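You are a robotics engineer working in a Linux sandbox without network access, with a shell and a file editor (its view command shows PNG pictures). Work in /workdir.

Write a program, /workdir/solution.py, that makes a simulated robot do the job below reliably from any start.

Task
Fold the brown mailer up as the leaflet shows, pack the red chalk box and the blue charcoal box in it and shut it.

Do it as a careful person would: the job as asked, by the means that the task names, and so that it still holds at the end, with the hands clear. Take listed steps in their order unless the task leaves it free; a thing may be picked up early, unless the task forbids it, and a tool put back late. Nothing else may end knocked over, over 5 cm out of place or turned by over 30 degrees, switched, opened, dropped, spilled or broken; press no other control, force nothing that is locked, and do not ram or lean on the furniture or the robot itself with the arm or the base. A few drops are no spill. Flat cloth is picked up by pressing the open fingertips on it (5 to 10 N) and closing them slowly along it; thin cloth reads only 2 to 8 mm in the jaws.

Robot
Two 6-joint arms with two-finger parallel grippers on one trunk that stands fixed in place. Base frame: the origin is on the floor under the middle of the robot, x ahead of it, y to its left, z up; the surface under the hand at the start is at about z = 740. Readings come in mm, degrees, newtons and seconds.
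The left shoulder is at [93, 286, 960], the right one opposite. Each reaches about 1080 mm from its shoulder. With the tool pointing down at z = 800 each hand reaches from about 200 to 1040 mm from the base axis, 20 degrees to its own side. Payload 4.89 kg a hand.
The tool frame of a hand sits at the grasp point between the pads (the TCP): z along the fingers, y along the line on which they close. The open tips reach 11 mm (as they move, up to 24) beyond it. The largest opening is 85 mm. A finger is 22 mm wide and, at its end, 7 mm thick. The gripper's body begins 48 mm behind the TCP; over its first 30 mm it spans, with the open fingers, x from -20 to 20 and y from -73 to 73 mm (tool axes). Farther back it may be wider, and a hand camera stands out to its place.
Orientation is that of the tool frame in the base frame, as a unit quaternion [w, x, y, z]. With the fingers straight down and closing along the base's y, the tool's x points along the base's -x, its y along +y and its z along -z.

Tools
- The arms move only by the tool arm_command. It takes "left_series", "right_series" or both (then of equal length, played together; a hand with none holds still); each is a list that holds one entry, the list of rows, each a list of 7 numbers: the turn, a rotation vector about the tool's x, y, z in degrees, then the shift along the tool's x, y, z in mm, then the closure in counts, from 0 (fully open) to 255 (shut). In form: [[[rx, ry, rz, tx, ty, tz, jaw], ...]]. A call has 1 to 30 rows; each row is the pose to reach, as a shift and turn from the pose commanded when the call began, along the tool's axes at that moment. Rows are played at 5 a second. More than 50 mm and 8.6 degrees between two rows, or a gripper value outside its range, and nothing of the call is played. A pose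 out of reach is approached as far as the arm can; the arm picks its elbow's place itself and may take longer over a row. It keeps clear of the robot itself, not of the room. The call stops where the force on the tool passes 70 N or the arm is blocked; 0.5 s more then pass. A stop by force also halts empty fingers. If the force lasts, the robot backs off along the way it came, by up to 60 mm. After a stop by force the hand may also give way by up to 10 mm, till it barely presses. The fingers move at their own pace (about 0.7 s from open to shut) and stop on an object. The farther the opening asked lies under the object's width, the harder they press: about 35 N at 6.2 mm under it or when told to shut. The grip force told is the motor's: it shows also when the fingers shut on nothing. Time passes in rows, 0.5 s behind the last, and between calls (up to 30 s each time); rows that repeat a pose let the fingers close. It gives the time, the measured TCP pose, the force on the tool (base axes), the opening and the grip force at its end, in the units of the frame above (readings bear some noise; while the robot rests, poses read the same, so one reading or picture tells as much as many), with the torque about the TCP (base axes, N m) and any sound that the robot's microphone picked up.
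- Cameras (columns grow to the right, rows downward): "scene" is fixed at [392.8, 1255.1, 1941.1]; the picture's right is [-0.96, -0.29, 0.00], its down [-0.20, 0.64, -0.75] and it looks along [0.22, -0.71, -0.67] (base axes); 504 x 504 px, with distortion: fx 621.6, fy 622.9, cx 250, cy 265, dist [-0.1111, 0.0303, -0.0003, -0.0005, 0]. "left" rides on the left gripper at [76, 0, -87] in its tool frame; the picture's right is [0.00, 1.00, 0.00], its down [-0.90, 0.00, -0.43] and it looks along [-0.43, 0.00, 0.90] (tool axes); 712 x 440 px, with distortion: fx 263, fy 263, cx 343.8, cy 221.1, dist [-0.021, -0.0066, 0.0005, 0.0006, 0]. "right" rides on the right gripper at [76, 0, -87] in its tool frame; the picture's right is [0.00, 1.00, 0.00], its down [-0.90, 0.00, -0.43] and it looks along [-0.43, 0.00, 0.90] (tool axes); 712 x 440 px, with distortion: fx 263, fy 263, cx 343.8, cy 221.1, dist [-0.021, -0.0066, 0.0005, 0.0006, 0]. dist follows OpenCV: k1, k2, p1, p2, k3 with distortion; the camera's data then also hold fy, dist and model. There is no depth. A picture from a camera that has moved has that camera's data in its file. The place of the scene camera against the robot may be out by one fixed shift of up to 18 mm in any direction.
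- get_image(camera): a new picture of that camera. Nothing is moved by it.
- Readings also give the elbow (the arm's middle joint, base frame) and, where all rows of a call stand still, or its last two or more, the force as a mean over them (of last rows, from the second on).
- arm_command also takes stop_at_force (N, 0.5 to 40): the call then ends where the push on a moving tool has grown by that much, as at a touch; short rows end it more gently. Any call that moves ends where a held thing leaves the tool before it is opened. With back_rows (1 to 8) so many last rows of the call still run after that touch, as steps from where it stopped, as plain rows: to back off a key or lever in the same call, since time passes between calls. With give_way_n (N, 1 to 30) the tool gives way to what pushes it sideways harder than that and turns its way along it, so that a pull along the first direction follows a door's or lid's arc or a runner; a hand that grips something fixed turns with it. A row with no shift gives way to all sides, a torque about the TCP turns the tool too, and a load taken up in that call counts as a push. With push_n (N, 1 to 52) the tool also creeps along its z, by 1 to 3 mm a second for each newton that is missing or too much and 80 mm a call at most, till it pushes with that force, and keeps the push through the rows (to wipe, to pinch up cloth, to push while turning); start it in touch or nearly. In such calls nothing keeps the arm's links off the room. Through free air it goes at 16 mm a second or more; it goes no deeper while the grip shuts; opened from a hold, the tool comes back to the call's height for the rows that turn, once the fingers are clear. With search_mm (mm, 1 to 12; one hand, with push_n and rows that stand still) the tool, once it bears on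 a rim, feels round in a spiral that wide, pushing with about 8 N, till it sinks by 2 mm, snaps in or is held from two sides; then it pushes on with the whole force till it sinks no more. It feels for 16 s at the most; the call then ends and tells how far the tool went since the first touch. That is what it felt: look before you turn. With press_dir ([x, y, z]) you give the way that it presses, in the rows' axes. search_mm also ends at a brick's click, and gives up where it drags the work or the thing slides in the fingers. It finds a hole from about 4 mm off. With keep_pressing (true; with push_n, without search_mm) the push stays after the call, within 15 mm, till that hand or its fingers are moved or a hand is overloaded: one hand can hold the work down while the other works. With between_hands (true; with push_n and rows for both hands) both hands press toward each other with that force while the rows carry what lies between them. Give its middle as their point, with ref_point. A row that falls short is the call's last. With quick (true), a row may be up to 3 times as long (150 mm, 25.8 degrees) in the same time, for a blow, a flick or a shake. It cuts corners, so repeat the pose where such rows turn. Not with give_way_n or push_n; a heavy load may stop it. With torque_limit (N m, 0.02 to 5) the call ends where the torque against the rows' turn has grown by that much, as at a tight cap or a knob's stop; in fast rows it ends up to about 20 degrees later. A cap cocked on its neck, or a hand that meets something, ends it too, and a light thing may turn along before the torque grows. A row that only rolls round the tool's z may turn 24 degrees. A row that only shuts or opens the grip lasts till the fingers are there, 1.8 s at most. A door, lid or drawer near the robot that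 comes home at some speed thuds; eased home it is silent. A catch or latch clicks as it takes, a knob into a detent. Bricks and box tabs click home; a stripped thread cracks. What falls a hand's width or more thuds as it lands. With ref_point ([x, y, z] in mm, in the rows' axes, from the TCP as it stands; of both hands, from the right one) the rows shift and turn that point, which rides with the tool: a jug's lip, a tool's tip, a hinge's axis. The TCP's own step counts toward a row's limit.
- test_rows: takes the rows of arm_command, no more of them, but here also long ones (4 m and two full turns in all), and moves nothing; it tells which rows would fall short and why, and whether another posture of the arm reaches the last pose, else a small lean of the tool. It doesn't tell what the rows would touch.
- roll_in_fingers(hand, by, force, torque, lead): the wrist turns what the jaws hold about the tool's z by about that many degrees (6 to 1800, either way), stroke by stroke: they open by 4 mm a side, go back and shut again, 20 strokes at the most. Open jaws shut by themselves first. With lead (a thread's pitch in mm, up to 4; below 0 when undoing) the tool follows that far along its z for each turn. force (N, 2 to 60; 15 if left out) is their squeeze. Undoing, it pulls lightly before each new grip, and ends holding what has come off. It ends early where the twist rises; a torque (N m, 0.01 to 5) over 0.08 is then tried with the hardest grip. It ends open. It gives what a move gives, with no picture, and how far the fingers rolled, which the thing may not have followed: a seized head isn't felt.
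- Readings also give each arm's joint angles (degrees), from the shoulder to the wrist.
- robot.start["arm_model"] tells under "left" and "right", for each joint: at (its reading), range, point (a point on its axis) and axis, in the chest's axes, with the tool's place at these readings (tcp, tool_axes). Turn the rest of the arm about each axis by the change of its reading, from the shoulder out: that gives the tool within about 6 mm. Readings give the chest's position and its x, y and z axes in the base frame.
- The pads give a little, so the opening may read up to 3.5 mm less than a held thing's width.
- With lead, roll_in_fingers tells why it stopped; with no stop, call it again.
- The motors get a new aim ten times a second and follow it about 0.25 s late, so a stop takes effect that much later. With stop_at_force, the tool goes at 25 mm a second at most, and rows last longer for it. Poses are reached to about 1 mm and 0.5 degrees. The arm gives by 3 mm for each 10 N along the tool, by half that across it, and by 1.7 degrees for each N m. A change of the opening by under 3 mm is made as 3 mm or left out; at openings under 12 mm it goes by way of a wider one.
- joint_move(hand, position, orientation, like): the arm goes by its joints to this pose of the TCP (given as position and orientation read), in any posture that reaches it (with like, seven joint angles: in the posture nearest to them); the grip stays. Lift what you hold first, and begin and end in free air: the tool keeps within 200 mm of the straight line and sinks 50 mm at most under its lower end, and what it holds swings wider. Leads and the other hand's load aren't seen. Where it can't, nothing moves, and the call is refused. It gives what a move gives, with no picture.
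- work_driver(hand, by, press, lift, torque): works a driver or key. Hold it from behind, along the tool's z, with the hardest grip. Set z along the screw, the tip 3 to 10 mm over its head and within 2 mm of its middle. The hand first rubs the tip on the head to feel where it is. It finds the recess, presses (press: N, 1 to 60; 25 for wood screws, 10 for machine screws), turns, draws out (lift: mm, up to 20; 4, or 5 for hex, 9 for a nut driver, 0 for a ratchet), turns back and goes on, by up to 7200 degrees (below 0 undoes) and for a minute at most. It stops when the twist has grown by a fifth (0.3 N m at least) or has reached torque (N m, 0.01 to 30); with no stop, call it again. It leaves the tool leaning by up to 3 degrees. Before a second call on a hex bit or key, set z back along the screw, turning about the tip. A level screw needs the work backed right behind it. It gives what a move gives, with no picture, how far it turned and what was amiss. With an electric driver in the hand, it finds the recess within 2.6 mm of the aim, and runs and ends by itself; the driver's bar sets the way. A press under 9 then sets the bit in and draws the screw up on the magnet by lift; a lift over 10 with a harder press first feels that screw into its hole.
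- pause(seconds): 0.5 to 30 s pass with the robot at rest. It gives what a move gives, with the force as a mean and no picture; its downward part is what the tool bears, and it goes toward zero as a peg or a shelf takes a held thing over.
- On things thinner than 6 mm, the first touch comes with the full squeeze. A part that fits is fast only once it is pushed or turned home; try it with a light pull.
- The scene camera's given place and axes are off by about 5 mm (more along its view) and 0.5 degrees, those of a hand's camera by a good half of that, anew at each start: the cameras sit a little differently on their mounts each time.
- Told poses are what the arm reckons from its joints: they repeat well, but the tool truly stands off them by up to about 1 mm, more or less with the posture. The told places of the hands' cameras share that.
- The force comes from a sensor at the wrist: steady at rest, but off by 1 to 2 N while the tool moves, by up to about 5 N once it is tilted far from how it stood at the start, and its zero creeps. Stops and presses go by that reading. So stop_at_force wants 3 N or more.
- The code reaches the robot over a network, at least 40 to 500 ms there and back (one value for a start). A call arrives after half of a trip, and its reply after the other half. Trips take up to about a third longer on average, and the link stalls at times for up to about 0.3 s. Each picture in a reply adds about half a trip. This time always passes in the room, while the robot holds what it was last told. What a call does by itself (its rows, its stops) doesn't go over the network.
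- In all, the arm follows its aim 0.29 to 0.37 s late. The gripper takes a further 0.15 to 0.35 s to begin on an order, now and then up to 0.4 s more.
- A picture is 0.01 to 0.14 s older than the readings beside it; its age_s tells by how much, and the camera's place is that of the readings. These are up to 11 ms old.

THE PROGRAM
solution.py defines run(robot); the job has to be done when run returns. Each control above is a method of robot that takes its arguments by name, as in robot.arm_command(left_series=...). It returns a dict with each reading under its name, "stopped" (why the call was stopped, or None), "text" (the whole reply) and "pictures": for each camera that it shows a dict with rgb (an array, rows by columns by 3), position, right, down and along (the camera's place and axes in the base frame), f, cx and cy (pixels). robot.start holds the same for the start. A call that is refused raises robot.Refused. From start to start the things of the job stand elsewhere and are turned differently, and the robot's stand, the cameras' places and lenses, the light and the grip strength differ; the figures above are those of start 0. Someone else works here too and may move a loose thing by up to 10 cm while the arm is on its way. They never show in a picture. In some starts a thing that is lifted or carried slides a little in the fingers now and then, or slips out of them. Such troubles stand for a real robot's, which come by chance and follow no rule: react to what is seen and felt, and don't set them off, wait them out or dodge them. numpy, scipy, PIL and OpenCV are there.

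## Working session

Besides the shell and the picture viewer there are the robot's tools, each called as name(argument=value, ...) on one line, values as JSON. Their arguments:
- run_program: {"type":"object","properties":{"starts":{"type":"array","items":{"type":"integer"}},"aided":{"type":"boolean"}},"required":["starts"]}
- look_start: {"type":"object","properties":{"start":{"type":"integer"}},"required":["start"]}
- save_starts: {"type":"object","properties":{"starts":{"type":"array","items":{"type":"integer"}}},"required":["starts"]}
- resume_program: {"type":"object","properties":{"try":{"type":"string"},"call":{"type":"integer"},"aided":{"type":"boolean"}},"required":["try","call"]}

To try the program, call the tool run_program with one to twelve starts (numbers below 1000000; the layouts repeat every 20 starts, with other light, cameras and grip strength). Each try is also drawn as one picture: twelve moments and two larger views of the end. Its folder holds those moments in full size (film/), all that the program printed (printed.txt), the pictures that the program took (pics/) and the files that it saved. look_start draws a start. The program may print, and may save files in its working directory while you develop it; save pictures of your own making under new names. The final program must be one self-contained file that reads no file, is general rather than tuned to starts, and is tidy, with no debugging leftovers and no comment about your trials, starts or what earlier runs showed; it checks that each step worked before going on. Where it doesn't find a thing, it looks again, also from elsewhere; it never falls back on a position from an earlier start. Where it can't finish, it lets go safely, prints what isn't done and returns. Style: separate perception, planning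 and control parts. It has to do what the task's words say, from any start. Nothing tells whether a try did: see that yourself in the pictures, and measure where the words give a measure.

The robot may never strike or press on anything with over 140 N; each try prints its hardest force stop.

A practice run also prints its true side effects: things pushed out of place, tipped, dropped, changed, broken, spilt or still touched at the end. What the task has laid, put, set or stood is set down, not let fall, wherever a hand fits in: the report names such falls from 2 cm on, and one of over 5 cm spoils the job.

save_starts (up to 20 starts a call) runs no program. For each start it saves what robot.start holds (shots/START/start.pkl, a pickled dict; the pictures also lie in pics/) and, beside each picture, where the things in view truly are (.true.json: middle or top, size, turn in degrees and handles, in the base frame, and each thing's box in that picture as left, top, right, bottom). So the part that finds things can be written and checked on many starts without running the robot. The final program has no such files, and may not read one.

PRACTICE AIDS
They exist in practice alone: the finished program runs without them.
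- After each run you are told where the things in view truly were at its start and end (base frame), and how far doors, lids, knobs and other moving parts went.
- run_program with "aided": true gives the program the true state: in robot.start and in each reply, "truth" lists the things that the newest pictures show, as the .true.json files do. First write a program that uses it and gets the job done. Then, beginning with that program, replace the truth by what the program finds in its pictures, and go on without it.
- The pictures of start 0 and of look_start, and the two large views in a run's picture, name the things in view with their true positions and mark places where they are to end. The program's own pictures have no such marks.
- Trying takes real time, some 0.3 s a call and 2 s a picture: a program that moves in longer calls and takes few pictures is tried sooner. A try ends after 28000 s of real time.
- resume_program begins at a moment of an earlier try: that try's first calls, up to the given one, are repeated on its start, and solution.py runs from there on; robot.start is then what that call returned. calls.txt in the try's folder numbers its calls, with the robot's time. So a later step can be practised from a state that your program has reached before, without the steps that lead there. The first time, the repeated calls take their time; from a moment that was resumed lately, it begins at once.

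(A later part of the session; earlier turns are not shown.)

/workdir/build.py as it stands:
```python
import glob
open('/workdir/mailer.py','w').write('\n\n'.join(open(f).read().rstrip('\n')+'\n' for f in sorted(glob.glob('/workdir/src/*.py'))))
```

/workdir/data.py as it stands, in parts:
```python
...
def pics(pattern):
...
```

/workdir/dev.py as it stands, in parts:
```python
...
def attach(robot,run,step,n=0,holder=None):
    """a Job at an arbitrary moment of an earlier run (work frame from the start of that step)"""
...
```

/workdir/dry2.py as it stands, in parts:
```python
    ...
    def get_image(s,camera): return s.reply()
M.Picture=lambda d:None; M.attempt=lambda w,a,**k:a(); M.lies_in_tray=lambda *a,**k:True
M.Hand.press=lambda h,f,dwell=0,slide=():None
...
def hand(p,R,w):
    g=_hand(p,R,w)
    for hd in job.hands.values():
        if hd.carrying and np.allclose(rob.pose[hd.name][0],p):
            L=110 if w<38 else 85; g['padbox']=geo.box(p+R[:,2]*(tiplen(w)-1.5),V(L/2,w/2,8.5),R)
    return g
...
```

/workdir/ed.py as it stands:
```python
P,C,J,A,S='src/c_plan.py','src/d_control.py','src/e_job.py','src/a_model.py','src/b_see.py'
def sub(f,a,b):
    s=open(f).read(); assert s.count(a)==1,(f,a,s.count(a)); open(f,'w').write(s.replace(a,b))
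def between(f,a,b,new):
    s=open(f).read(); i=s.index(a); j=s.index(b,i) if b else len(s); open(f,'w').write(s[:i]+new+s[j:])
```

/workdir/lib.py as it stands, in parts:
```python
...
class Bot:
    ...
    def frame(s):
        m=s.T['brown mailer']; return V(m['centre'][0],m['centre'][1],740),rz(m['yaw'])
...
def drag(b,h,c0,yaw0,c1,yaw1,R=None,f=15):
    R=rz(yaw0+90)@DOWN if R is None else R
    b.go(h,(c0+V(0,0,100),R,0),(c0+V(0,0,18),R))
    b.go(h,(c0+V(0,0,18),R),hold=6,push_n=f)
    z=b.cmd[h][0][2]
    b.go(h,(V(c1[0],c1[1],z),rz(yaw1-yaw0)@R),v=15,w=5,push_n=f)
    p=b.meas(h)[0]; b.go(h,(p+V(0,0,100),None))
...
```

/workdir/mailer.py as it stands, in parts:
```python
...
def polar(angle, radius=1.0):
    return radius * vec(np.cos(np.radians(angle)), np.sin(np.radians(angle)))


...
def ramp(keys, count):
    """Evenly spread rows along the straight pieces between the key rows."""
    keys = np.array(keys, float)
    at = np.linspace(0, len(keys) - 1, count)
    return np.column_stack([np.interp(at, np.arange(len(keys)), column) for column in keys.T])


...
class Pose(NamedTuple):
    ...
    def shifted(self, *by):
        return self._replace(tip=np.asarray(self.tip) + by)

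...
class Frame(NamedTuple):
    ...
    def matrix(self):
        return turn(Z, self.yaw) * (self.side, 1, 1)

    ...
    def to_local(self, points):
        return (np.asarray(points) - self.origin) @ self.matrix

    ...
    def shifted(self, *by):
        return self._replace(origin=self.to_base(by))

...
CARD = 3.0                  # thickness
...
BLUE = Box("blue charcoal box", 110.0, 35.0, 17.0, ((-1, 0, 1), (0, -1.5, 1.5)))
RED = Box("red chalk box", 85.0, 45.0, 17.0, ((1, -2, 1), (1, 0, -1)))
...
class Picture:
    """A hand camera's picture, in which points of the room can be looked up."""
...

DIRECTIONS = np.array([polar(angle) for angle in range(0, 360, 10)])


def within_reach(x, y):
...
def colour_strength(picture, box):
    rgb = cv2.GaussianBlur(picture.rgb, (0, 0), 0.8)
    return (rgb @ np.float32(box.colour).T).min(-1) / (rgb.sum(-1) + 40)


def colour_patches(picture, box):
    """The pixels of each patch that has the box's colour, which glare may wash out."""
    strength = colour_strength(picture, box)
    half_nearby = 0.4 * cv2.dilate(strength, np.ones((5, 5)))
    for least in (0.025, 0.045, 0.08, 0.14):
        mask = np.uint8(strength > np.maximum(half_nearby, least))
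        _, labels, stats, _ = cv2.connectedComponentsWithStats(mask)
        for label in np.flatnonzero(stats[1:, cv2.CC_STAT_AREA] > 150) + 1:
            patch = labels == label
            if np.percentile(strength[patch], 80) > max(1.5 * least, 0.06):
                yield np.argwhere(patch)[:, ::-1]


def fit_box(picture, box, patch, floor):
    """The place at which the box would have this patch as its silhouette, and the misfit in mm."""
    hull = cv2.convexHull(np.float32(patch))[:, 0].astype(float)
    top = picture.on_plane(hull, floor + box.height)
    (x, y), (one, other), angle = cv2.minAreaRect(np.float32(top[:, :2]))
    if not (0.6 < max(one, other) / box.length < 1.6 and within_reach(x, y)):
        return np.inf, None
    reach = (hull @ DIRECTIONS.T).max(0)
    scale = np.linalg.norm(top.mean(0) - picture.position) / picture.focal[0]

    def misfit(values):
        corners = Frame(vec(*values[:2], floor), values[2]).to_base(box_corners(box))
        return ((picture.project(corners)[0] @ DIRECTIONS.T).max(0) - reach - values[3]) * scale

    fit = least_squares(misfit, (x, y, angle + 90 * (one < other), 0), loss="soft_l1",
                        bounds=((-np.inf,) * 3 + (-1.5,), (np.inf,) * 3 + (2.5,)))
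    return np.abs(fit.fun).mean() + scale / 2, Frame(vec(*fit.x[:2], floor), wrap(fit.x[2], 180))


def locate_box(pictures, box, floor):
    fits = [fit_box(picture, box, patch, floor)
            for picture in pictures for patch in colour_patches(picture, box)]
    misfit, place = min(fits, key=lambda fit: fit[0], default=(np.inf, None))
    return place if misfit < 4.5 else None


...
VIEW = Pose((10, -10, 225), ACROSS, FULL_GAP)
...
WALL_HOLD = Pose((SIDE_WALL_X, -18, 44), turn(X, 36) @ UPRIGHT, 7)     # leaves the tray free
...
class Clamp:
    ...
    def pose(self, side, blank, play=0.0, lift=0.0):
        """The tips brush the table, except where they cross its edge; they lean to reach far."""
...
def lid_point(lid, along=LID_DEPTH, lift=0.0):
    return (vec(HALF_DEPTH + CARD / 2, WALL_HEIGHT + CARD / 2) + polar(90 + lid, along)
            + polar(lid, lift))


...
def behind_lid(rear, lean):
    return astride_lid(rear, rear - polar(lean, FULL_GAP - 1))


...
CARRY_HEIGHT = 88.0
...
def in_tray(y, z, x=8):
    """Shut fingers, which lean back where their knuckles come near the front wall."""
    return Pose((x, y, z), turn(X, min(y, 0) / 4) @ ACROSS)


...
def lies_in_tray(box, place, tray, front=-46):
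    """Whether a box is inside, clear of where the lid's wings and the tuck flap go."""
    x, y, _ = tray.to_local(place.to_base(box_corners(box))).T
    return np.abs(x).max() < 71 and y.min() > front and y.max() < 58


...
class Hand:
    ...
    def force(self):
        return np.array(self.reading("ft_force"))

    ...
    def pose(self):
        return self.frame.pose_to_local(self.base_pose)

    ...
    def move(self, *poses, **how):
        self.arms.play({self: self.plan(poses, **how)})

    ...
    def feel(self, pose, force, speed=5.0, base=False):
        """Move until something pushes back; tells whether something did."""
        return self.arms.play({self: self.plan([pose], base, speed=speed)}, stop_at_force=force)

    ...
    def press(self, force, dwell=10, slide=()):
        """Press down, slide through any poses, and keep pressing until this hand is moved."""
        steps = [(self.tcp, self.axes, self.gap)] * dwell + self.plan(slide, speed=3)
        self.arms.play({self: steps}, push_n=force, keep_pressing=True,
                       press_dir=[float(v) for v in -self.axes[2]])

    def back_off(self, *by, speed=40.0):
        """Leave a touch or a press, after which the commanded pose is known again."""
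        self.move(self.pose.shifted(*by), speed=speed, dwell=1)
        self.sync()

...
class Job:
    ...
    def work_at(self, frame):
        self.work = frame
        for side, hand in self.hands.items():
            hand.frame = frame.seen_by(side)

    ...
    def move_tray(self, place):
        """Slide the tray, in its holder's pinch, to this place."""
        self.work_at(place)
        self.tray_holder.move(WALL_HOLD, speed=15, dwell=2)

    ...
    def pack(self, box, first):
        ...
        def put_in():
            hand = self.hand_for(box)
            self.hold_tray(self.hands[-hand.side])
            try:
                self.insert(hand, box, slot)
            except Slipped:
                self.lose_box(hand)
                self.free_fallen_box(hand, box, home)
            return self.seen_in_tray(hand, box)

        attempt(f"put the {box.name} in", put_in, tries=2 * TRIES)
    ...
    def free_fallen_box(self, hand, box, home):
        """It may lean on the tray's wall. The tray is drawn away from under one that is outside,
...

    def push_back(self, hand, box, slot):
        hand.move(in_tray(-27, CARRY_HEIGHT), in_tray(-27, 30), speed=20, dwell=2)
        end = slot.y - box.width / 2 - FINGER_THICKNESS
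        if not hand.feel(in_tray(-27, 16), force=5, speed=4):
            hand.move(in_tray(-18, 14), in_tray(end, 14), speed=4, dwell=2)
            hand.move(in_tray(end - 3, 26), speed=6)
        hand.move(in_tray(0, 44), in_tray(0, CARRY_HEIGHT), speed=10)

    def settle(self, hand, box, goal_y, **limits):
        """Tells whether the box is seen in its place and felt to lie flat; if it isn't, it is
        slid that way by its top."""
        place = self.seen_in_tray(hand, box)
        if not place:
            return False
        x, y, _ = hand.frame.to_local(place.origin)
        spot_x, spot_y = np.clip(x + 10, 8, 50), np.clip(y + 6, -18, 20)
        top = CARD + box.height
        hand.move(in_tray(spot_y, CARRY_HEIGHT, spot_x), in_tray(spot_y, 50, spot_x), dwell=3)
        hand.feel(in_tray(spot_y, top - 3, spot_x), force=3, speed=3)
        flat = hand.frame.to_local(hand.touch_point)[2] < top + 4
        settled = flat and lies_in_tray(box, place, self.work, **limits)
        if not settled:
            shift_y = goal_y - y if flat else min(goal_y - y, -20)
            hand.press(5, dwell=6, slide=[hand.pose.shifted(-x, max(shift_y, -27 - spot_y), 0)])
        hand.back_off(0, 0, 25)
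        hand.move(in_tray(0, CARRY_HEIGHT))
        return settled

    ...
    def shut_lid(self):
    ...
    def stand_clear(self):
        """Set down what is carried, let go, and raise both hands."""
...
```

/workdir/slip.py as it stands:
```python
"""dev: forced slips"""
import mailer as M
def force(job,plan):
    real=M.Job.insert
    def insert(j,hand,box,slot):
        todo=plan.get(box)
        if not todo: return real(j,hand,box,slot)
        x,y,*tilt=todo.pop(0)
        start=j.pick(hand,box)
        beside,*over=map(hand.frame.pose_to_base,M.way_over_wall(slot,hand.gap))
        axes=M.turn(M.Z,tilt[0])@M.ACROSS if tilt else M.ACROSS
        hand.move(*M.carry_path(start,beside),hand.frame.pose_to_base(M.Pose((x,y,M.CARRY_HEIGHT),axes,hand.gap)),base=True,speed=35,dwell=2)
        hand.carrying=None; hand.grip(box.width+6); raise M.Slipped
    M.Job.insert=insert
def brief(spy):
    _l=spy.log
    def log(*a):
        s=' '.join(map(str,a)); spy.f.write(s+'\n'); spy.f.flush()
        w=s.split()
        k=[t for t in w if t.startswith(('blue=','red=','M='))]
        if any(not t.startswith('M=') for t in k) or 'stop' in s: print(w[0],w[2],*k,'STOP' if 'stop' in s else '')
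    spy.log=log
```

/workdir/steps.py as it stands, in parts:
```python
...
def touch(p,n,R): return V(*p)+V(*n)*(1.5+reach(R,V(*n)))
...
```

resume_program(try="033_start15", call=196, aided=true)

```text
start 15: the program ran to its end; ended at 664 s after 53 calls; force stops 0; side effects: order mailer right side is still touched; order mailer right inner is still touched; order charcoal was dropped, not set down; blue charcoal box was let fall 7 cm into its place; picture: runs/039_start15/film.png
truly, at the start (base frame, mm): brown mailer middle [768.0, 72.0, 741.0], turned -118.0 degrees; red chalk box middle [845.0, -263.0, 748.0], turned 39.0 degrees; brown mailer inside top [771.0, 70.0, 743.0], turned -118.0 degrees; blue charcoal box middle [788.0, 359.0, 748.0], turned 64.0 degrees; brown mailer right inner wall middle [681.0, -88.0, 741.0], turned to -0.0 degrees (shut 90.0, open 0.0); brown mailer left front ear middle [750.0, 204.0, 741.0], turned to -0.0 degrees (shut 90.0, open 0.0); brown mailer right wall top middle [696.0, -60.0, 741.0], turned to -0.0 degrees (shut 90.0, open 0.0); brown mailer left inner wall middle [854.0, 231.0, 741.0], turned to -0.0 degrees (shut 90.0, open 0.0); brown mailer right outer wall middle [712.0, -32.0, 741.0], turned to -0.0 degrees (shut 90.0, open 0.0); brown mailer left wall top middle [839.0, 203.0, 741.0], turned to -0.0 degrees (shut 90.0, open 0.0); brown mailer right back ear middle [786.0, -61.0, 741.0], turned to 0.0 degrees (shut 90.0, open 0.0); brown mailer left outer wall middle [824.0, 175.0, 741.0], turned to -0.0 degrees (shut 90.0, open 0.0); brown mailer right lid wing middle [862.0, -91.0, 741.0], turned to 0.0 degrees (shut 90.0, open 0.0); brown mailer right front ear middle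 [647.0, 15.0, 741.0], turned to -0.0 degrees (shut 90.0, open 0.0); brown mailer front wall middle [697.0, 110.0, 741.0], turned to 0.0 degrees (shut 90.0, open 0.0); yellow t-shirt middle [986.0, 501.0, 772.0], its own corners (two of the hem, then the upper outer ends) [[1000.0, 416.0, 742.0], [982.0, 493.0, 741.0], [1084.0, 549.0, 741.0], [912.0, 444.0, 741.0]], the middle of its top edge [1013.0, 591.0, 742.0], 21% lying open
truly, at the end (base frame, mm): brown mailer middle [674.0, -39.0, 742.0], turned -90.0 degrees; red chalk box middle [696.0, -370.0, 748.0], turned 0.0 degrees; brown mailer inside top [678.0, -39.0, 743.0], turned -90.0 degrees; blue charcoal box middle [679.0, -23.0, 761.0], turned 84.0 degrees; brown mailer right wall top middle [674.0, -124.0, 800.0], turned to 87.9 degrees (shut 90.0, open 0.0); brown mailer right front ear middle [645.0, -124.0, 769.0], turned to 89.5 degrees (shut 90.0, open 0.0); brown mailer right inner wall middle [674.0, -121.0, 772.0], turned to 92.6 degrees (shut 90.0, open 0.0); brown mailer right outer wall middle [674.0, -128.0, 771.0], turned to 89.6 degrees (shut 90.0, open 0.0); brown mailer front wall middle [623.0, -39.0, 770.0], turned to 89.7 degrees (shut 90.0, open 0.0); brown mailer right lid wing middle [738.0, -114.0, 853.0], turned to 96.3 degrees (shut 90.0, open 0.0); brown mailer back wall middle [726.0, -39.0, 771.0], turned to 89.5 degrees (shut 90.0, open 0.0); brown mailer lid middle [754.0, -39.0, 841.0], turned to -34.1 degrees (shut 90.0, open 0.0); brown mailer left inner wall middle [674.0, 42.0, 772.0], turned to 91.8 degrees (shut 90.0, open 0.0); brown mailer left wall top middle [674.0, 46.0, 800.0], turned to 87.5 degrees (shut 90.0, open 0.0); brown mailer tuck flap middle [765.0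, -39.0, 900.0], turned to 79.6 degrees (shut 90.0, open 0.0); brown mailer left outer wall middle [674.0, 49.0, 771.0], turned to 89.5 degrees (shut 90.0, open 0.0)
truly, parts that move: brown mailer right inner wall turns from 90 (shut) to 0 (open) degrees: -0 at the start, -0 to 92.6 on the way, 92.6 at the end; brown mailer left front ear turns from 90 (shut) to 0 (open) degrees: -0 at the start, -0 to -0 on the way, -0 at the end; brown mailer right wall top turns from 90 (shut) to 0 (open) degrees: -0 at the start, -0 to 89.6 on the way, 87.9 at the end; brown mailer left inner wall turns from 90 (shut) to 0 (open) degrees: -0 at the start, -0 to 91.8 on the way, 91.8 at the end; brown mailer right outer wall turns from 90 (shut) to 0 (open) degrees: -0 at the start, -0 to 89.8 on the way, 89.6 at the end; brown mailer left wall top turns from 90 (shut) to 0 (open) degrees: -0 at the start, -0 to 87.5 on the way, 87.5 at the end; brown mailer right back ear turns from 90 (shut) to 0 (open) degrees: 0 at the start, 0 to 89.5 on the way, 89.5 at the end; brown mailer left outer wall turns from 90 (shut) to 0 (open) degrees: -0 at the start, -0 to 89.5 on the way, 89.5 at the end
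#197 put_in.pick M=(-1,0,1,0,0) blue=(-359,114,7,154,0) red=(370,21,7,90,0) 
#201 pick.grips blue=(-359,114,8,154,0) 
#202 pack.put_in blue=(-73,-13,88,180,0) 
#203 put_in.grip blue=(-67,-14,52,180,55) 
#205 free_fallen_box.move_tray red=(240,21,7,90,0) 
#208 free_fallen_box.grips blue=(-67,-13,52,180,55) 
#209 put_in.free_fallen_box blue=(-289,-14,71,180,55) 
#210 free_fallen_box.feel blue=(-361,-14,13,180,6) 
#211 free_fallen_box.grip blue=(-362,-14,7,180,0) 
#214 free_fallen_box.move_tray blue=(-232,-14,7,180,0) red=(370,21,7,90,0) 
#215 free_fallen_box.move_tray blue=(-272,-14,7,180,0) red=(330,21,7,90,0) 
#226 pick.grips blue=(-272,-15,8,180,0) 
#227 pack.put_in blue=(-26,-5,89,172,0) 
#228 put_in.grip blue=(-23,6,20,173,90) 
#230 free_fallen_box.move_tray red=(240,21,7,90,0) 
#233 free_fallen_box.grips blue=(-24,6,20,173,90) 
#235 put_in.free_fallen_box blue=(-23,6,20,173,90) 
#236 free_fallen_box.move_tray blue=(-17,6,20,174,90) red=(370,21,7,90,0) 
#237 free_fallen_box.move_tray blue=(-17,5,20,174,90) red=(330,21,7,90,0) 
#241 insert.pick blue=(-17,5,19,174,90) 
#242 pick.search_box blue=(-17,5,20,174,90) 
#244 pick.search_box blue=(-17,5,19,174,90) 
#246 pick.search_box blue=(-17,5,20,174,90) 
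STOP the blue charcoal box is nowhere to be seen
```

```bash
cd /workdir && python - <<'EOF'
from ed import *
between(S,"def locate_box(",None,'''def best_fit(pictures, box, floor):
    fits = [fit_box(picture, box, patch, floor)
            for picture in pictures for patch in colour_patches(picture, box)]
    return min([(WORST_MISFIT, None), *fits], key=lambda fit: fit[0])


def locate_box(pictures, box, floor):
    return best_fit(pictures, box, floor)[1]


def locate_on_side(pictures, box, floor):
    """Where the box stands on its narrow side, if that fits better than lying flat."""
    misfit, place = best_fit(pictures, box._replace(width=box.height, height=box.width), floor)
    return place if misfit < best_fit(pictures, box, floor)[0] else None
''')
sub(S,"DIRECTIONS = np.array([polar(angle) for angle in range(0, 360, 10)])\n","DIRECTIONS = np.array([polar(angle) for angle in range(0, 360, 10)])\nWORST_MISFIT = 4.5\n")
sub(J,"""                self.free_fallen_box(hand, box, home)
""","""                self.free_fallen_box(hand, box, home)
                self.roll_flat(hand, box)
""")
sub(J,"""    def push_back(self""",'''    def roll_flat(self, hand, box):
        """A box that stands on its narrow side, in the tray or beside it, is rolled over."""
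        for view in (VIEW.shifted(220, 0, 0), VIEW):
            hand.move(view, dwell=2)
            if place := locate_on_side([hand.picture()], box, self.table + CARD / 2):
                x, y, _ = hand.frame.to_local(place.origin)
                across = place.matrix[:, 1] @ hand.frame.matrix
                if self.feel_top(hand, max(x, 8), y) > box.width - 5:
                    hand.drag(*across * np.copysign(28, across[1] * (8 - y)))
                hand.back_off(0, 0, 70, speed=20)

    def feel_top(self, hand, x, y):
        """The height of what lies at this spot, where the shut fingers stay in touch."""
        hand.move(in_tray(y, CARRY_HEIGHT, x), in_tray(y, 56, x), dwell=3)
        hand.feel(in_tray(y, 16, x), force=3, speed=3)
        return hand.frame.to_local(hand.touch_point)[2]

    def push_back(self''')
between(J,"        spot_x, spot_y = np.clip","        hand.back_off(0, 0, 25)",'''        spot_x, spot_y = np.clip(x + 10, 8, 50), np.clip(y + 6, -18, 20)
        flat = self.feel_top(hand, spot_x, spot_y) < CARD + box.height + 4
        settled = flat and lies_in_tray(box, place, self.work, **limits)
        if not settled:
            shift_y = goal_y - y if flat else min(goal_y - y, -20)
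            hand.drag(-x, max(shift_y, -27 - spot_y), 0)
''')
sub(C,"    def back_off(",'''    def drag(self, *by):
        """Take along what lies under the fingertips."""
        self.press(5, dwell=6, slide=[self.pose.shifted(*by)])

    def back_off(''')
EOF
python build.py; sed -i 's/^M.Picture=lambda d:None;/M.locate_on_side=lambda *a:None; M.Picture=lambda d:None;/' dry2.py
python - <<'EOF'
import mailer as M,data,numpy as np
np.set_printoptions(precision=1,suppress=True)
for pat in ('039*','038*','033_start1[56]'):
  for p in data.pics(pat):
    if p['tag'].split('.')[-1] in('seen_in_tray','is_in_tray'):
        P=M.Picture(p['data'])
        for b in (M.BLUE,M.RED):
            T=p['truth'][b.name]; m,f=M.best_fit([P],b,p['table']+3); m2,g=M.best_fit([P],b._replace(width=b.height,height=b.width),p['table']+1.5)
            if np.linalg.norm(np.array(T['centre'][:2])-P.position[:2])<200: print(p['file'],b.name[:4],T.get('tilt'),round(m,1),f and f.origin[:2]-T['centre'][:2],round(m2,1),g and g.origin[:2]-T['centre'][:2])
EOF
cat > t.py <<'EOF'
import dev,slip
from mailer import *
def run(robot):
    job,spy=dev.attach(robot,'033_start15',10,196); slip.brief(spy)
    slip.force(job,{BLUE:[(25,-5,8)],RED:[(64,-12),(42,-12)]})
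    try: job.pack(BLUE,True); job.pack(RED,False)
    except Unfinished as e: print('STOP',e)
EOF
```

```text
039_start15/pics/264_left.png blue 0 4.5 None 4.5 None
039_start15/pics/287_left.png blue 90 4.5 None 4.5 None
038_start15/pics/263_left.png blue 0 1.0 [-0.1 -1.9] 3.8 [-0.2  1.6]
038_start15/pics/266_left.png blue 0 1.0 [ 0.  -1.8] 3.8 [0.  1.9]
038_start15/pics/274_left.png blue 0 1.0 [-0.  -2.2] 3.8 [0.1 1.5]
038_start15/pics/286_left.png blue 0 1.2 [-0.2 -2.1] 3.4 [-1.4  1.3]
038_start15/pics/315_right.png blue 0 1.0 [ 1.1 -0.2] 3.2 [ 0.1 -3.7]
038_start15/pics/315_right.png red  180 4.5 None 4.5 None
038_start15/pics/337_right.png blue 0 1.1 [ 0.8 -0.4] 3.2 [-0.2 -4. ]
038_start15/pics/337_right.png red  131 4.5 None 4.5 None
033_start15/pics/252_left.png blue 0 1.4 [ 0.2 -3.4] 4.5 None
033_start15/pics/262_left.png blue 0 1.3 [-0.  -2.1] 4.2 [-0.8  3.7]
033_start15/pics/281_right.png blue 0 1.3 [1.1 2.8] 4.1 [-0.2 -2.7]
033_start15/pics/281_right.png red  0 1.4 [1.3 1.4] 4.5 None
033_start15/pics/288_right.png blue 0 1.3 [0.2 2.3] 4.1 [-0.8 -3.5]
033_start15/pics/288_right.png red  0 1.4 [0.3 1.5] 4.5 None
033_start16/pics/253_left.png blue 0 1.3 [ 2.3 -4.2] 4.4 [2.2 1.3]
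033_start16/pics/263_left.png blue 0 1.3 [ 1.9 -3.6] 4.2 [1. 2.]
033_start16/pics/279_right.png blue 0 1.8 [2.6 3.7] 4.5 [ 1.8 -2.5]
033_start16/pics/279_right.png red  0 1.1 [3.  6.1] 4.5 None
033_start16/pics/292_right.png blue 0 1.9 [2.6 3.3] 4.5 [ 1.4 -2.1]
033_start16/pics/292_right.png red  50 1.8 [ 2.2 11.2] 4.5 None
```

resume_program(try="033_start15", call=196, aided=true)

```text
start 15: the program ran to its end; ended at 778 s after 109 calls; force stops 0; side effects: order mailer left side is still touched; order mailer left inner is still touched; order chalks was dropped, not set down; order charcoal was dropped, not set down; red chalk box was let fall 8 cm into its place; blue charcoal box was let fall 7 cm into its place; picture: runs/040_start15/film.png
truly, at the start (base frame, mm): brown mailer middle [768.0, 72.0, 741.0], turned -118.0 degrees; red chalk box middle [845.0, -263.0, 748.0], turned 39.0 degrees; brown mailer inside top [771.0, 70.0, 743.0], turned -118.0 degrees; blue charcoal box middle [788.0, 359.0, 748.0], turned 64.0 degrees; brown mailer right inner wall middle [681.0, -88.0, 741.0], turned to -0.0 degrees (shut 90.0, open 0.0); brown mailer left front ear middle [750.0, 204.0, 741.0], turned to -0.0 degrees (shut 90.0, open 0.0); brown mailer right wall top middle [696.0, -60.0, 741.0], turned to -0.0 degrees (shut 90.0, open 0.0); brown mailer left inner wall middle [854.0, 231.0, 741.0], turned to -0.0 degrees (shut 90.0, open 0.0); brown mailer right outer wall middle [712.0, -32.0, 741.0], turned to -0.0 degrees (shut 90.0, open 0.0); brown mailer left wall top middle [839.0, 203.0, 741.0], turned to -0.0 degrees (shut 90.0, open 0.0); brown mailer right back ear middle [786.0, -61.0, 741.0], turned to 0.0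 degrees (shut 90.0, open 0.0); brown mailer left outer wall middle [824.0, 175.0, 741.0], turned to -0.0 degrees (shut 90.0, open 0.0); brown mailer right lid wing middle [862.0, -91.0, 741.0], turned to 0.0 degrees (shut 90.0, open 0.0); brown mailer right front ear middle [647.0, 15.0, 741.0], turned to -0.0 degrees (shut 90.0, open 0.0); brown mailer front wall middle [697.0, 110.0, 741.0], turned to 0.0 degrees (shut 90.0, open 0.0); yellow t-shirt middle [986.0, 501.0, 772.0], its own corners (two of the hem, then the upper outer ends) [[1000.0, 416.0, 742.0], [982.0, 493.0, 741.0], [1084.0, 549.0, 741.0], [912.0, 444.0, 741.0]], the middle of its top edge [1013.0, 591.0, 742.0], 21% lying open
truly, at the end (base frame, mm): brown mailer middle [674.0, -1.0, 742.0], turned -90.0 degrees; red chalk box middle [663.0, -24.0, 752.0], turned 90.0 degrees; brown mailer inside top [678.0, -1.0, 743.0], turned -90.0 degrees; blue charcoal box middle [705.0, 9.0, 752.0], turned 88.0 degrees; brown mailer left wall top middle [674.0, 84.0, 800.0], turned to 87.2 degrees (shut 90.0, open 0.0); brown mailer left front ear middle [645.0, 84.0, 769.0], turned to 89.5 degrees (shut 90.0, open 0.0); brown mailer left inner wall middle [674.0, 81.0, 772.0], turned to 93.2 degrees (shut 90.0, open 0.0); brown mailer left outer wall middle [674.0, 88.0, 771.0], turned to 89.8 degrees (shut 90.0, open 0.0); brown mailer left back ear middle [703.0, 85.0, 769.0], turned to 89.5 degrees (shut 90.0, open 0.0); brown mailer lid middle [754.0, 0.0, 841.0], turned to -33.8 degrees (shut 90.0, open 0.0); brown mailer right lid wing middle [738.0, -75.0, 853.0], turned to 95.8 degrees (shut 90.0, open 0.0); brown mailer right wall top middle [675.0, -86.0, 800.0], turned to 86.6 degrees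 (shut 90.0, open 0.0); brown mailer front wall middle [623.0, -1.0, 770.0], turned to 90.2 degrees (shut 90.0, open 0.0); brown mailer back wall middle [726.0, 0.0, 771.0], turned to 89.6 degrees (shut 90.0, open 0.0); brown mailer tuck flap middle [764.0, 0.0, 900.0], turned to 79.5 degrees (shut 90.0, open 0.0); brown mailer left lid wing middle [737.0, 75.0, 853.0], turned to 93.8 degrees (shut 90.0, open 0.0)
truly, parts that move: brown mailer right inner wall turns from 90 (shut) to 0 (open) degrees: -0 at the start, -0 to 92.7 on the way, 92.7 at the end; brown mailer left front ear turns from 90 (shut) to 0 (open) degrees: -0 at the start, -0 to 89.5 on the way, 89.5 at the end; brown mailer right wall top turns from 90 (shut) to 0 (open) degrees: -0 at the start, -0 to 89.6 on the way, 86.6 at the end; brown mailer left inner wall turns from 90 (shut) to 0 (open) degrees: -0 at the start, -0 to 93.3 on the way, 93.2 at the end; brown mailer right outer wall turns from 90 (shut) to 0 (open) degrees: -0 at the start, -0 to 90.2 on the way, 89.5 at the end; brown mailer left wall top turns from 90 (shut) to 0 (open) degrees: -0 at the start, -0 to 87.5 on the way, 87.2 at the end; brown mailer right back ear turns from 90 (shut) to 0 (open) degrees: 0 at the start, 0 to 89.4 on the way, 89.4 at the end; brown mailer left outer wall turns from 90 (shut) to 0 (open) degrees: -0 at the start, -0 to 90.3 on the way, 89.8 at the end
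0,1,0,0) blue=(-24,-15,11,176,0) red=(330,21,7,90,0) 
#213 put_in.roll_flat blue=(-24,-14,11,176,0) 
#219 pack.move_tray M=(0,0,1,0,0) blue=(-23,-14,11,175,0) red=(370,21,7,90,0) 
#223 feel_top.feel M=(-1,0,0,0,0) blue=(-23,-14,10,175,0) STOP
#224 drag.press blue=(-2,5,10,175,0) 
#225 settle.back_off M=(-1,0,1,0,0) blue=(-2,5,11,175,0) 
#230 feel_top.feel M=(-1,0,0,0,0) blue=(-2,5,10,175,0) STOP
#231 settle.back_off M=(-1,0,1,0,0) blue=(-2,5,11,175,0) 
#235 pack.push_back blue=(-3,31,11,179,0) 
#241 feel_top.feel M=(-1,0,0,0,0) blue=(-3,31,10,179,0) STOP
#242 settle.back_off M=(-1,0,1,0,0) blue=(-3,31,11,179,0) 
#246 hold_tray.pinch_wall M=(0,0,1,0,0) blue=(-2,32,11,179,0) 
#247 let_go_of_wall.grip M=(1,0,0,0,0) blue=(-1,31,10,179,0) 
#248 hold_tray.let_go_of_wall M=(1,0,1,0,0) blue=(-2,31,11,180,0) 
#249 put_in.hold_tray blue=(-1,31,11,180,0) 
#250 put_in.pick blue=(-2,31,11,180,0) 
#254 pick.grips red=(368,21,8,90,0) 
#255 pack.put_in red=(62,-12,88,180,0) 
#256 put_in.grip blue=(-2,31,11,179,0) red=(56,-9,40,180,51) 
#258 free_fallen_box.move_tray M=(1,-1,1,0,0) blue=(-1,31,11,179,0) red=(56,-10,41,180,51) 
#259 put_in.free_fallen_box blue=(-2,31,11,179,0) red=(56,-10,40,180,51) 
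#261 free_fallen_box.grips blue=(-2,31,10,179,0) red=(53,-14,39,180,49) 
#262 put_in.free_fallen_box blue=(-2,31,11,179,0) red=(275,-14,58,180,49) 
#263 free_fallen_box.feel red=(342,-14,12,180,6) 
#264 free_fallen_box.grip red=(343,-14,7,180,0) 
#267 free_fallen_box.move_tray M=(1,0,1,0,0) blue=(-3,31,10,179,0) red=(213,-14,7,180,0) 
#268 free_fallen_box.move_tray blue=(-2,31,11,179,0) red=(253,-14,7,180,0) 
#271 put_in.roll_flat blue=(-3,31,11,179,0) 
#281 pick.grips red=(253,-15,8,180,0) 
#282 pack.put_in red=(41,-12,89,180,0) 
#283 put_in.grip red=(36,-10,11,180,0) 
#285 free_fallen_box.move_tray M=(1,-1,1,0,0) blue=(-3,30,11,178,0) red=(37,-12,11,180,0) 
#286 put_in.free_fallen_box M=(1,0,1,0,0) blue=(-2,31,11,179,0) red=(37,-11,11,180,0) 
#291 free_fallen_box.move_tray M=(1,0,0,0,0) blue=(-7,31,10,179,0) red=(27,-11,10,-179,0) 
#292 free_fallen_box.move_tray M=(1,0,1,0,0) blue=(-7,30,11,178,0) red=(27,-12,11,180,0) 
#293 put_in.roll_flat red=(28,-12,10,180,0) 
#294 put_in.roll_flat red=(28,-12,11,180,0) 
#295 put_in.roll_flat red=(27,-12,11,180,0) 
#299 pack.move_tray blue=(-9,31,11,178,0) red=(24,-11,11,180,0) 
#303 feel_top.feel M=(1,0,0,0,0) blue=(-9,31,10,178,0) red=(24,-11,10,180,0) STOP
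#304 settle.back_off M=(1,0,1,0,0) blue=(-9,31,11,178,0) red=(24,-11,11,180,0)
```

```bash
cd /workdir && python - <<'EOF'
import mailer as M,data,numpy as np
from PIL import Image
np.set_printoptions(precision=1,suppress=True)
p=[p for p in data.pics('039*') if p['file'].endswith('287_left.png')][0]
P=M.Picture(p['data']); b=M.BLUE; s=b._replace(width=b.height,height=b.width)
im=p['data']['rgb'].copy(); 
for q in M.colour_patches(P,b):
    print(len(q),M.fit_box(P,s,q,p['table']+3),M.fit_box(P,b,q,p['table']+3)[0])
m=im.copy(); m[q[:,1],q[:,0]]=(0,255,0)
Image.fromarray(np.hstack([im[:300,200:520],m[:300,200:520]])).resize((1280,600)).save('tmp/v.png'); print(p['truth'][b.name])
EOF
```

```text
562 (inf, None) inf
539 (inf, None) inf
519 (inf, None) inf
{'name': 'blue charcoal box', 'centre': [679.0, -23.0, 761.0], 'size': [110.0, 35.0, 17.0], 'yaw': 84.0, 'tilt': 90, 'foot_top_z': [743.0, 778.0]}
```

View /workdir/tmp/v.png

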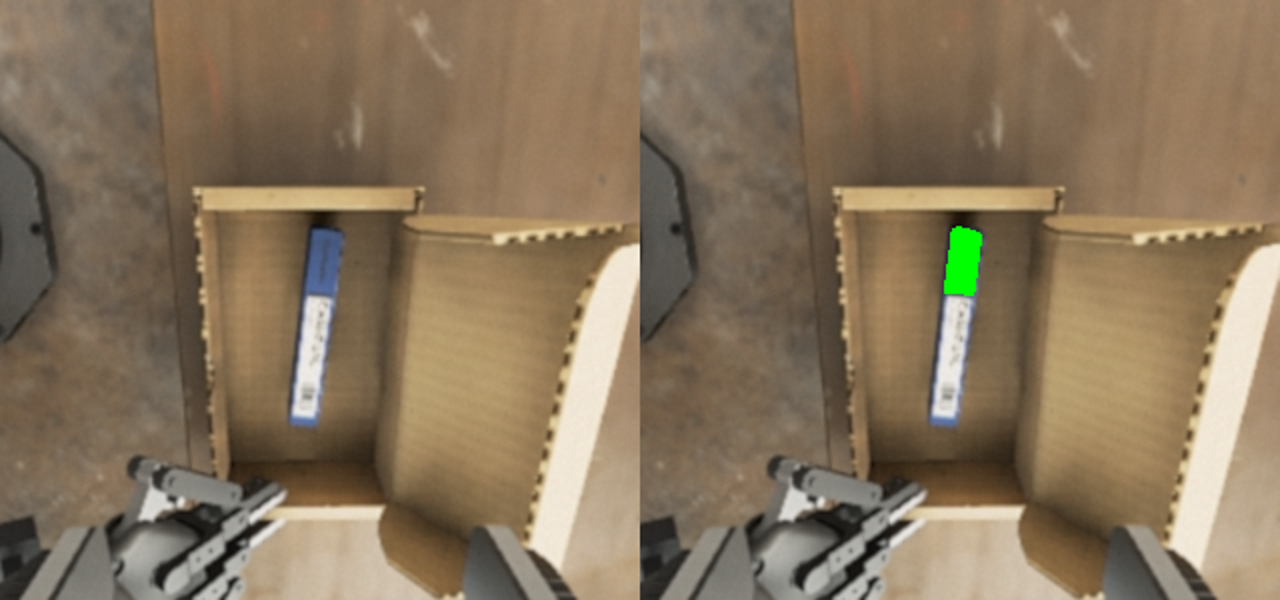

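```bash
cd /workdir && python - <<'EOF'
from ed import *
between(S,"def colour_patches(","def fit_box(",'''def colour_patches(picture, box):
    """The pixels of each patch that has the box's colour, which glare may wash out. A label may
    part the colour, so pieces that lie near each other are also tried as one."""
    strength = colour_strength(picture, box)
    half_nearby = 0.4 * cv2.dilate(strength, np.ones((5, 5)))
    for least, span in (*product((0.025, 0.045, 0.08, 0.14), (1,)), (0.08, 75)):
        mask = strength > np.maximum(half_nearby, least)
        count, labels = cv2.connectedComponents(cv2.dilate(np.uint8(mask), np.ones((span, span))))
        for label in np.flatnonzero(np.bincount(labels[mask], minlength=count) > 150):
            patch = mask & (labels == label)
            if np.percentile(strength[patch], 80) > max(1.5 * least, 0.06):
                yield np.argwhere(patch)[:, ::-1]


''')
sub(S,"(*product((0.025, 0.045, 0.08, 0.14), (1,)), (0.08, 75))","((0.025, 1), (0.045, 1), (0.08, 1), (0.14, 1), (0.045, 75), (0.08, 75))")
sub(J,"self.tray_holder.move(WALL_HOLD, speed=15, dwell=2)","self.tray_holder.move(WALL_HOLD, speed=7, dwell=2)")
EOF
python build.py
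python - <<'EOF'
import mailer as M,data,numpy as np
np.set_printoptions(precision=1,suppress=True)
for pat in ('039*','040*'):
  for p in data.pics(pat):
    if p['tag'].split('.')[-1] in('seen_in_tray','roll_flat'):
        P=M.Picture(p['data'])
        for b in (M.BLUE,M.RED):
            T=p['truth'][b.name]; m,f=M.best_fit([P],b,p['table']+3); m2,g=M.best_fit([P],b._replace(width=b.height,height=b.width),p['table']+1.5)
            if np.linalg.norm(np.array(T['centre'][:2])-P.position[:2])<200: print(p['file'],b.name[:4],T.get('tilt'),round(m,1),f and f.origin[:2]-T['centre'][:2],round(m2,1),g and g.origin[:2]-T['centre'][:2])
EOF
python evalsee.py '033*' | cut -c1-200 | grep blank
cat > t.py <<'EOF'
import dev,slip
from mailer import *
def run(robot):
    job,spy=dev.attach(robot,'033_start15',10,237); slip.brief(spy)
    job.work_at(job.work.shifted(40,0,0)); job.right.gap=7
    job.roll_flat(job.left,BLUE)
    for i in range(3):
        if job.settle(job.left,BLUE,5,front=-21): print('ok'); break
EOF
```

```text
039_start15/pics/264_left.png blue 0 4.5 None 4.5 None
039_start15/pics/287_left.png blue 90 4.5 None 1.0 [ 0.2 -2.1]
040_start15/pics/262_left.png blue 0 1.1 [-0.5 -1.6] 3.6 [-0.2  1.8]
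040_start15/pics/264_left.png blue 0 1.1 [-0.5 -1.6] 3.6 [-0.2  1.8]
040_start15/pics/267_left.png blue 0 1.1 [-0.4 -1.7] 3.5 [-0.1  1.7]
040_start15/pics/275_left.png blue 0 1.1 [ 0.1 -1.7] 3.8 [0.1 2.2]
040_start15/pics/287_left.png blue 0 1.2 [-0.1 -1.5] 3.2 [-1.2  1.9]
040_start15/pics/320_right.png red  0 1.0 [-0.8 -1.2] 4.5 None
040_start15/pics/322_right.png blue 0 1.0 [ 0.  -0.8] 3.3 [-0.9 -4.4]
040_start15/pics/322_right.png red  0 4.5 None 4.5 None
040_start15/pics/324_right.png blue 0 1.0 [ 0.5 -0.8] 3.3 [-0.6 -4.6]
040_start15/pics/324_right.png red  0 4.5 None 4.5 None
040_start15/pics/347_right.png blue 0 1.1 [1.6 0. ] 3.1 [ 0.8 -3.6]
040_start15/pics/347_right.png red  0 0.9 [ 1.1 -0.8] 4.5 None
040_start15/pics/349_right.png blue 0 1.1 [ 1.6 -0.1] 3.1 [ 1. -4.]
040_start15/pics/349_right.png red  0 0.9 [ 1.2 -0.9] 4.5 None
040_start15/pics/352_right.png blue 0 1.0 [0.6 0. ] 3.3 [-0.3 -3.9]
040_start15/pics/352_right.png red  0 0.9 [ 0.5 -0.2] 4.5 None
033_start13/pics/002_right.png blank [ 1.8  2.4 -0.1] 0.58 blue [-1.1  0.5 -0.6] red  [4.2 2.1 0.5] 0.9
033_start13/pics/055_right.png blank [ 2.2  2.3 -0. ] 0.56 blue [-1.3  1.4 -0. ] red  [4.9 2.4 0.4] 0.9
033_start13/pics/060_left.png     blank_is_at blue [(inf, None), (inf, None)]
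033_start13/pics/072_left.png     blank_is_at blue [(inf, None), (inf, None)]
033_start14/pics/002_right.png blank [-0.6 -2.3 -0.3] 0.75 blue [-1.5 -1.8 -0.4] red  [-0.1 -2.8  0.5] 0.9
033_start14/pics/042_right.png blank [-0.6 -2.4 -0.3] 0.75 blue [-1.8 -1.9 -0.6] red  [ 1.6 -2.9  0.4] 0.9
033_start14/pics/046_left.png     blank_is_at blue [(0.7, array([-0.7, -0.1, -0.2])), (0.7, array([-0.7, -0.1, -0.2]))]
033_start15/pics/002_right.png blank [ 2.   0.3 -0.5] 0.71 blue [ 3.4 -1.5  0.8] red  [ 1.3 -0.5  0.2] 0.9
033_start15/pics/042_right.png blank [ 1.9  0.  -0.5] 0.73 blue [ 3.8 -1.7  1.3] red  [-0.8 -0.1  0.9] 0.9
033_start15/pics/045_right.png     blank_is_at red  [(inf, None), (inf, None)]
033_start15/pics/046_left.png     blank_is_at blue [(2.5, array([ 2.9, -0.8, -1.8])), (2.5, array([ 2.8, -0.5, -1.6]))]
033_start15/pics/058_right.png     blank_is_at red  [(inf, None), (inf, None)]
033_start16/pics/002_right.png blank [ 4.7 -3.9  0.1] 0.64 blue [ 0.8  3.4 -0.5] red  [ 4.8 -4.9  1. ] 0.9
033_start16/pics/042_right.png blank [ 4.5 -4.4  0.2] 0.67 blue [ 1.1  2.2 -0.4] red  [ 4.4 -3.1  0.4] 0.9
033_start16/pics/046_left.png     blank_is_at blue [(1.0, array([-1.1,  1.4, -0.1])), (1.1, array([-1.1,  1.6,  0.2]))]
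033_start16/pics/057_right.png     blank_is_at red  [(inf, None), (inf, None)]
```

resume_program(try="039_start15", call=237, aided=true)

```text
start 15: the program ran to its end; ended at 672 s after 14 calls; force stops 0; side effects: order mailer right side is still touched; order mailer right inner is still touched; order charcoal was dropped, not set down; blue charcoal box was let fall 7 cm into its place; picture: runs/041_start15/film.png
truly, at the start (base frame, mm): brown mailer middle [768.0, 72.0, 741.0], turned -118.0 degrees; red chalk box middle [845.0, -263.0, 748.0], turned 39.0 degrees; brown mailer inside top [771.0, 70.0, 743.0], turned -118.0 degrees; blue charcoal box middle [788.0, 359.0, 748.0], turned 64.0 degrees; brown mailer right inner wall middle [681.0, -88.0, 741.0], turned to -0.0 degrees (shut 90.0, open 0.0); brown mailer left front ear middle [750.0, 204.0, 741.0], turned to -0.0 degrees (shut 90.0, open 0.0); brown mailer right wall top middle [696.0, -60.0, 741.0], turned to -0.0 degrees (shut 90.0, open 0.0); brown mailer left inner wall middle [854.0, 231.0, 741.0], turned to -0.0 degrees (shut 90.0, open 0.0); brown mailer right outer wall middle [712.0, -32.0, 741.0], turned to -0.0 degrees (shut 90.0, open 0.0); brown mailer left wall top middle [839.0, 203.0, 741.0], turned to -0.0 degrees (shut 90.0, open 0.0); brown mailer right back ear middle [786.0, -61.0, 741.0], turned to 0.0 degrees (shut 90.0, open 0.0); brown mailer left outer wall middle [824.0, 175.0, 741.0], turned to -0.0 degrees (shut 90.0, open 0.0); brown mailer right lid wing middle [862.0, -91.0, 741.0], turned to 0.0 degrees (shut 90.0, open 0.0); brown mailer right front ear middle [647.0, 15.0, 741.0], turned to -0.0 degrees (shut 90.0, open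 0.0); brown mailer front wall middle [697.0, 110.0, 741.0], turned to 0.0 degrees (shut 90.0, open 0.0); yellow t-shirt middle [986.0, 501.0, 772.0], its own corners (two of the hem, then the upper outer ends) [[1000.0, 416.0, 742.0], [982.0, 493.0, 741.0], [1084.0, 549.0, 741.0], [912.0, 444.0, 741.0]], the middle of its top edge [1013.0, 591.0, 742.0], 21% lying open
truly, at the end (base frame, mm): brown mailer middle [674.0, -39.0, 742.0], turned -90.0 degrees; red chalk box middle [696.0, -370.0, 748.0], turned 0.0 degrees; brown mailer inside top [678.0, -39.0, 743.0], turned -90.0 degrees; blue charcoal box middle [702.0, -25.0, 752.0], turned 87.0 degrees; brown mailer right wall top middle [674.0, -124.0, 800.0], turned to 87.8 degrees (shut 90.0, open 0.0); brown mailer right front ear middle [645.0, -124.0, 769.0], turned to 89.5 degrees (shut 90.0, open 0.0); brown mailer right inner wall middle [674.0, -121.0, 772.0], turned to 92.6 degrees (shut 90.0, open 0.0); brown mailer right outer wall middle [674.0, -128.0, 771.0], turned to 89.6 degrees (shut 90.0, open 0.0); brown mailer lid middle [756.0, -39.0, 840.0], turned to -35.2 degrees (shut 90.0, open 0.0); brown mailer front wall middle [623.0, -39.0, 770.0], turned to 89.8 degrees (shut 90.0, open 0.0); brown mailer left lid wing middle [739.0, 37.0, 853.0], turned to 93.9 degrees (shut 90.0, open 0.0); brown mailer left wall top middle [674.0, 46.0, 800.0], turned to 87.5 degrees (shut 90.0, open 0.0); brown mailer back wall middle [726.0, -39.0, 771.0], turned to 89.4 degrees (shut 90.0, open 0.0); brown mailer right lid wing middle [739.0, -114.0, 853.0], turned to 96.3 degrees (shut 90.0, open 0.0); brown mailer left inner wall middle [674.0, 42.0, 772.0], turned to 91.8 degrees (shut 90.0, open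 0.0); brown mailer tuck flap middle [773.0, -39.0, 903.0], turned to 64.0 degrees (shut 90.0, open 0.0)
truly, parts that move: brown mailer right inner wall turns from 90 (shut) to 0 (open) degrees: -0 at the start, -0 to 92.6 on the way, 92.6 at the end; brown mailer left front ear turns from 90 (shut) to 0 (open) degrees: -0 at the start, -0 to -0 on the way, -0 at the end; brown mailer right wall top turns from 90 (shut) to 0 (open) degrees: -0 at the start, -0 to 89.6 on the way, 87.8 at the end; brown mailer left inner wall turns from 90 (shut) to 0 (open) degrees: -0 at the start, -0 to 91.8 on the way, 91.8 at the end; brown mailer right outer wall turns from 90 (shut) to 0 (open) degrees: -0 at the start, -0 to 89.8 on the way, 89.6 at the end; brown mailer left wall top turns from 90 (shut) to 0 (open) degrees: -0 at the start, -0 to 87.5 on the way, 87.5 at the end; brown mailer right back ear turns from 90 (shut) to 0 (open) degrees: 0 at the start, 0 to 89.5 on the way, 89.4 at the end; brown mailer left outer wall turns from 90 (shut) to 0 (open) degrees: -0 at the start, -0 to 89.5 on the way, 89.5 at the end
#238 roll_flat M=(-1,0,1,0,0) blue=(-17,5,20,174,90) red=(330,21,7,90,0) 
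#243 feel_top.feel M=(-1,0,0,0,0) blue=(-17,5,19,174,90) STOP
#244 drag.press blue=(-16,19,20,174,133) 
#245 roll_flat.back_off M=(-1,1,1,0,0) blue=(-14,29,11,177,180) 
#246 settle.seen_in_tray M=(-1,0,1,0,0) blue=(-15,28,11,177,180) 
#249 feel_top.feel M=(-1,0,0,0,0) blue=(-15,28,10,177,180) STOP
#250 settle.back_off M=(-1,0,1,0,0) blue=(-15,28,11,177,180) 
ok
```

```bash
cd /workdir && cat > t.py <<'EOF'
import dev,slip,mailer as M
from mailer import *
def run(robot):
    job,spy=dev.attach(robot,'033_start15',12,241)
    real=M.lid_tucking; n=[0]
    def bad():
        n[0]+=1
        if n[0]>1: return real()
        return [behind_lid(lid_point(l,a,CARD/2),s) for l,a,s in ramp([(46,70,15),(68,70,8),(80,75,2),(89,84,0)],30)]
    M.lid_tucking=bad
    try: job.shut_lid()
    except Unfinished as e: print('STOP',e); job.stand_clear()
EOF
```

```text
(no output)
```

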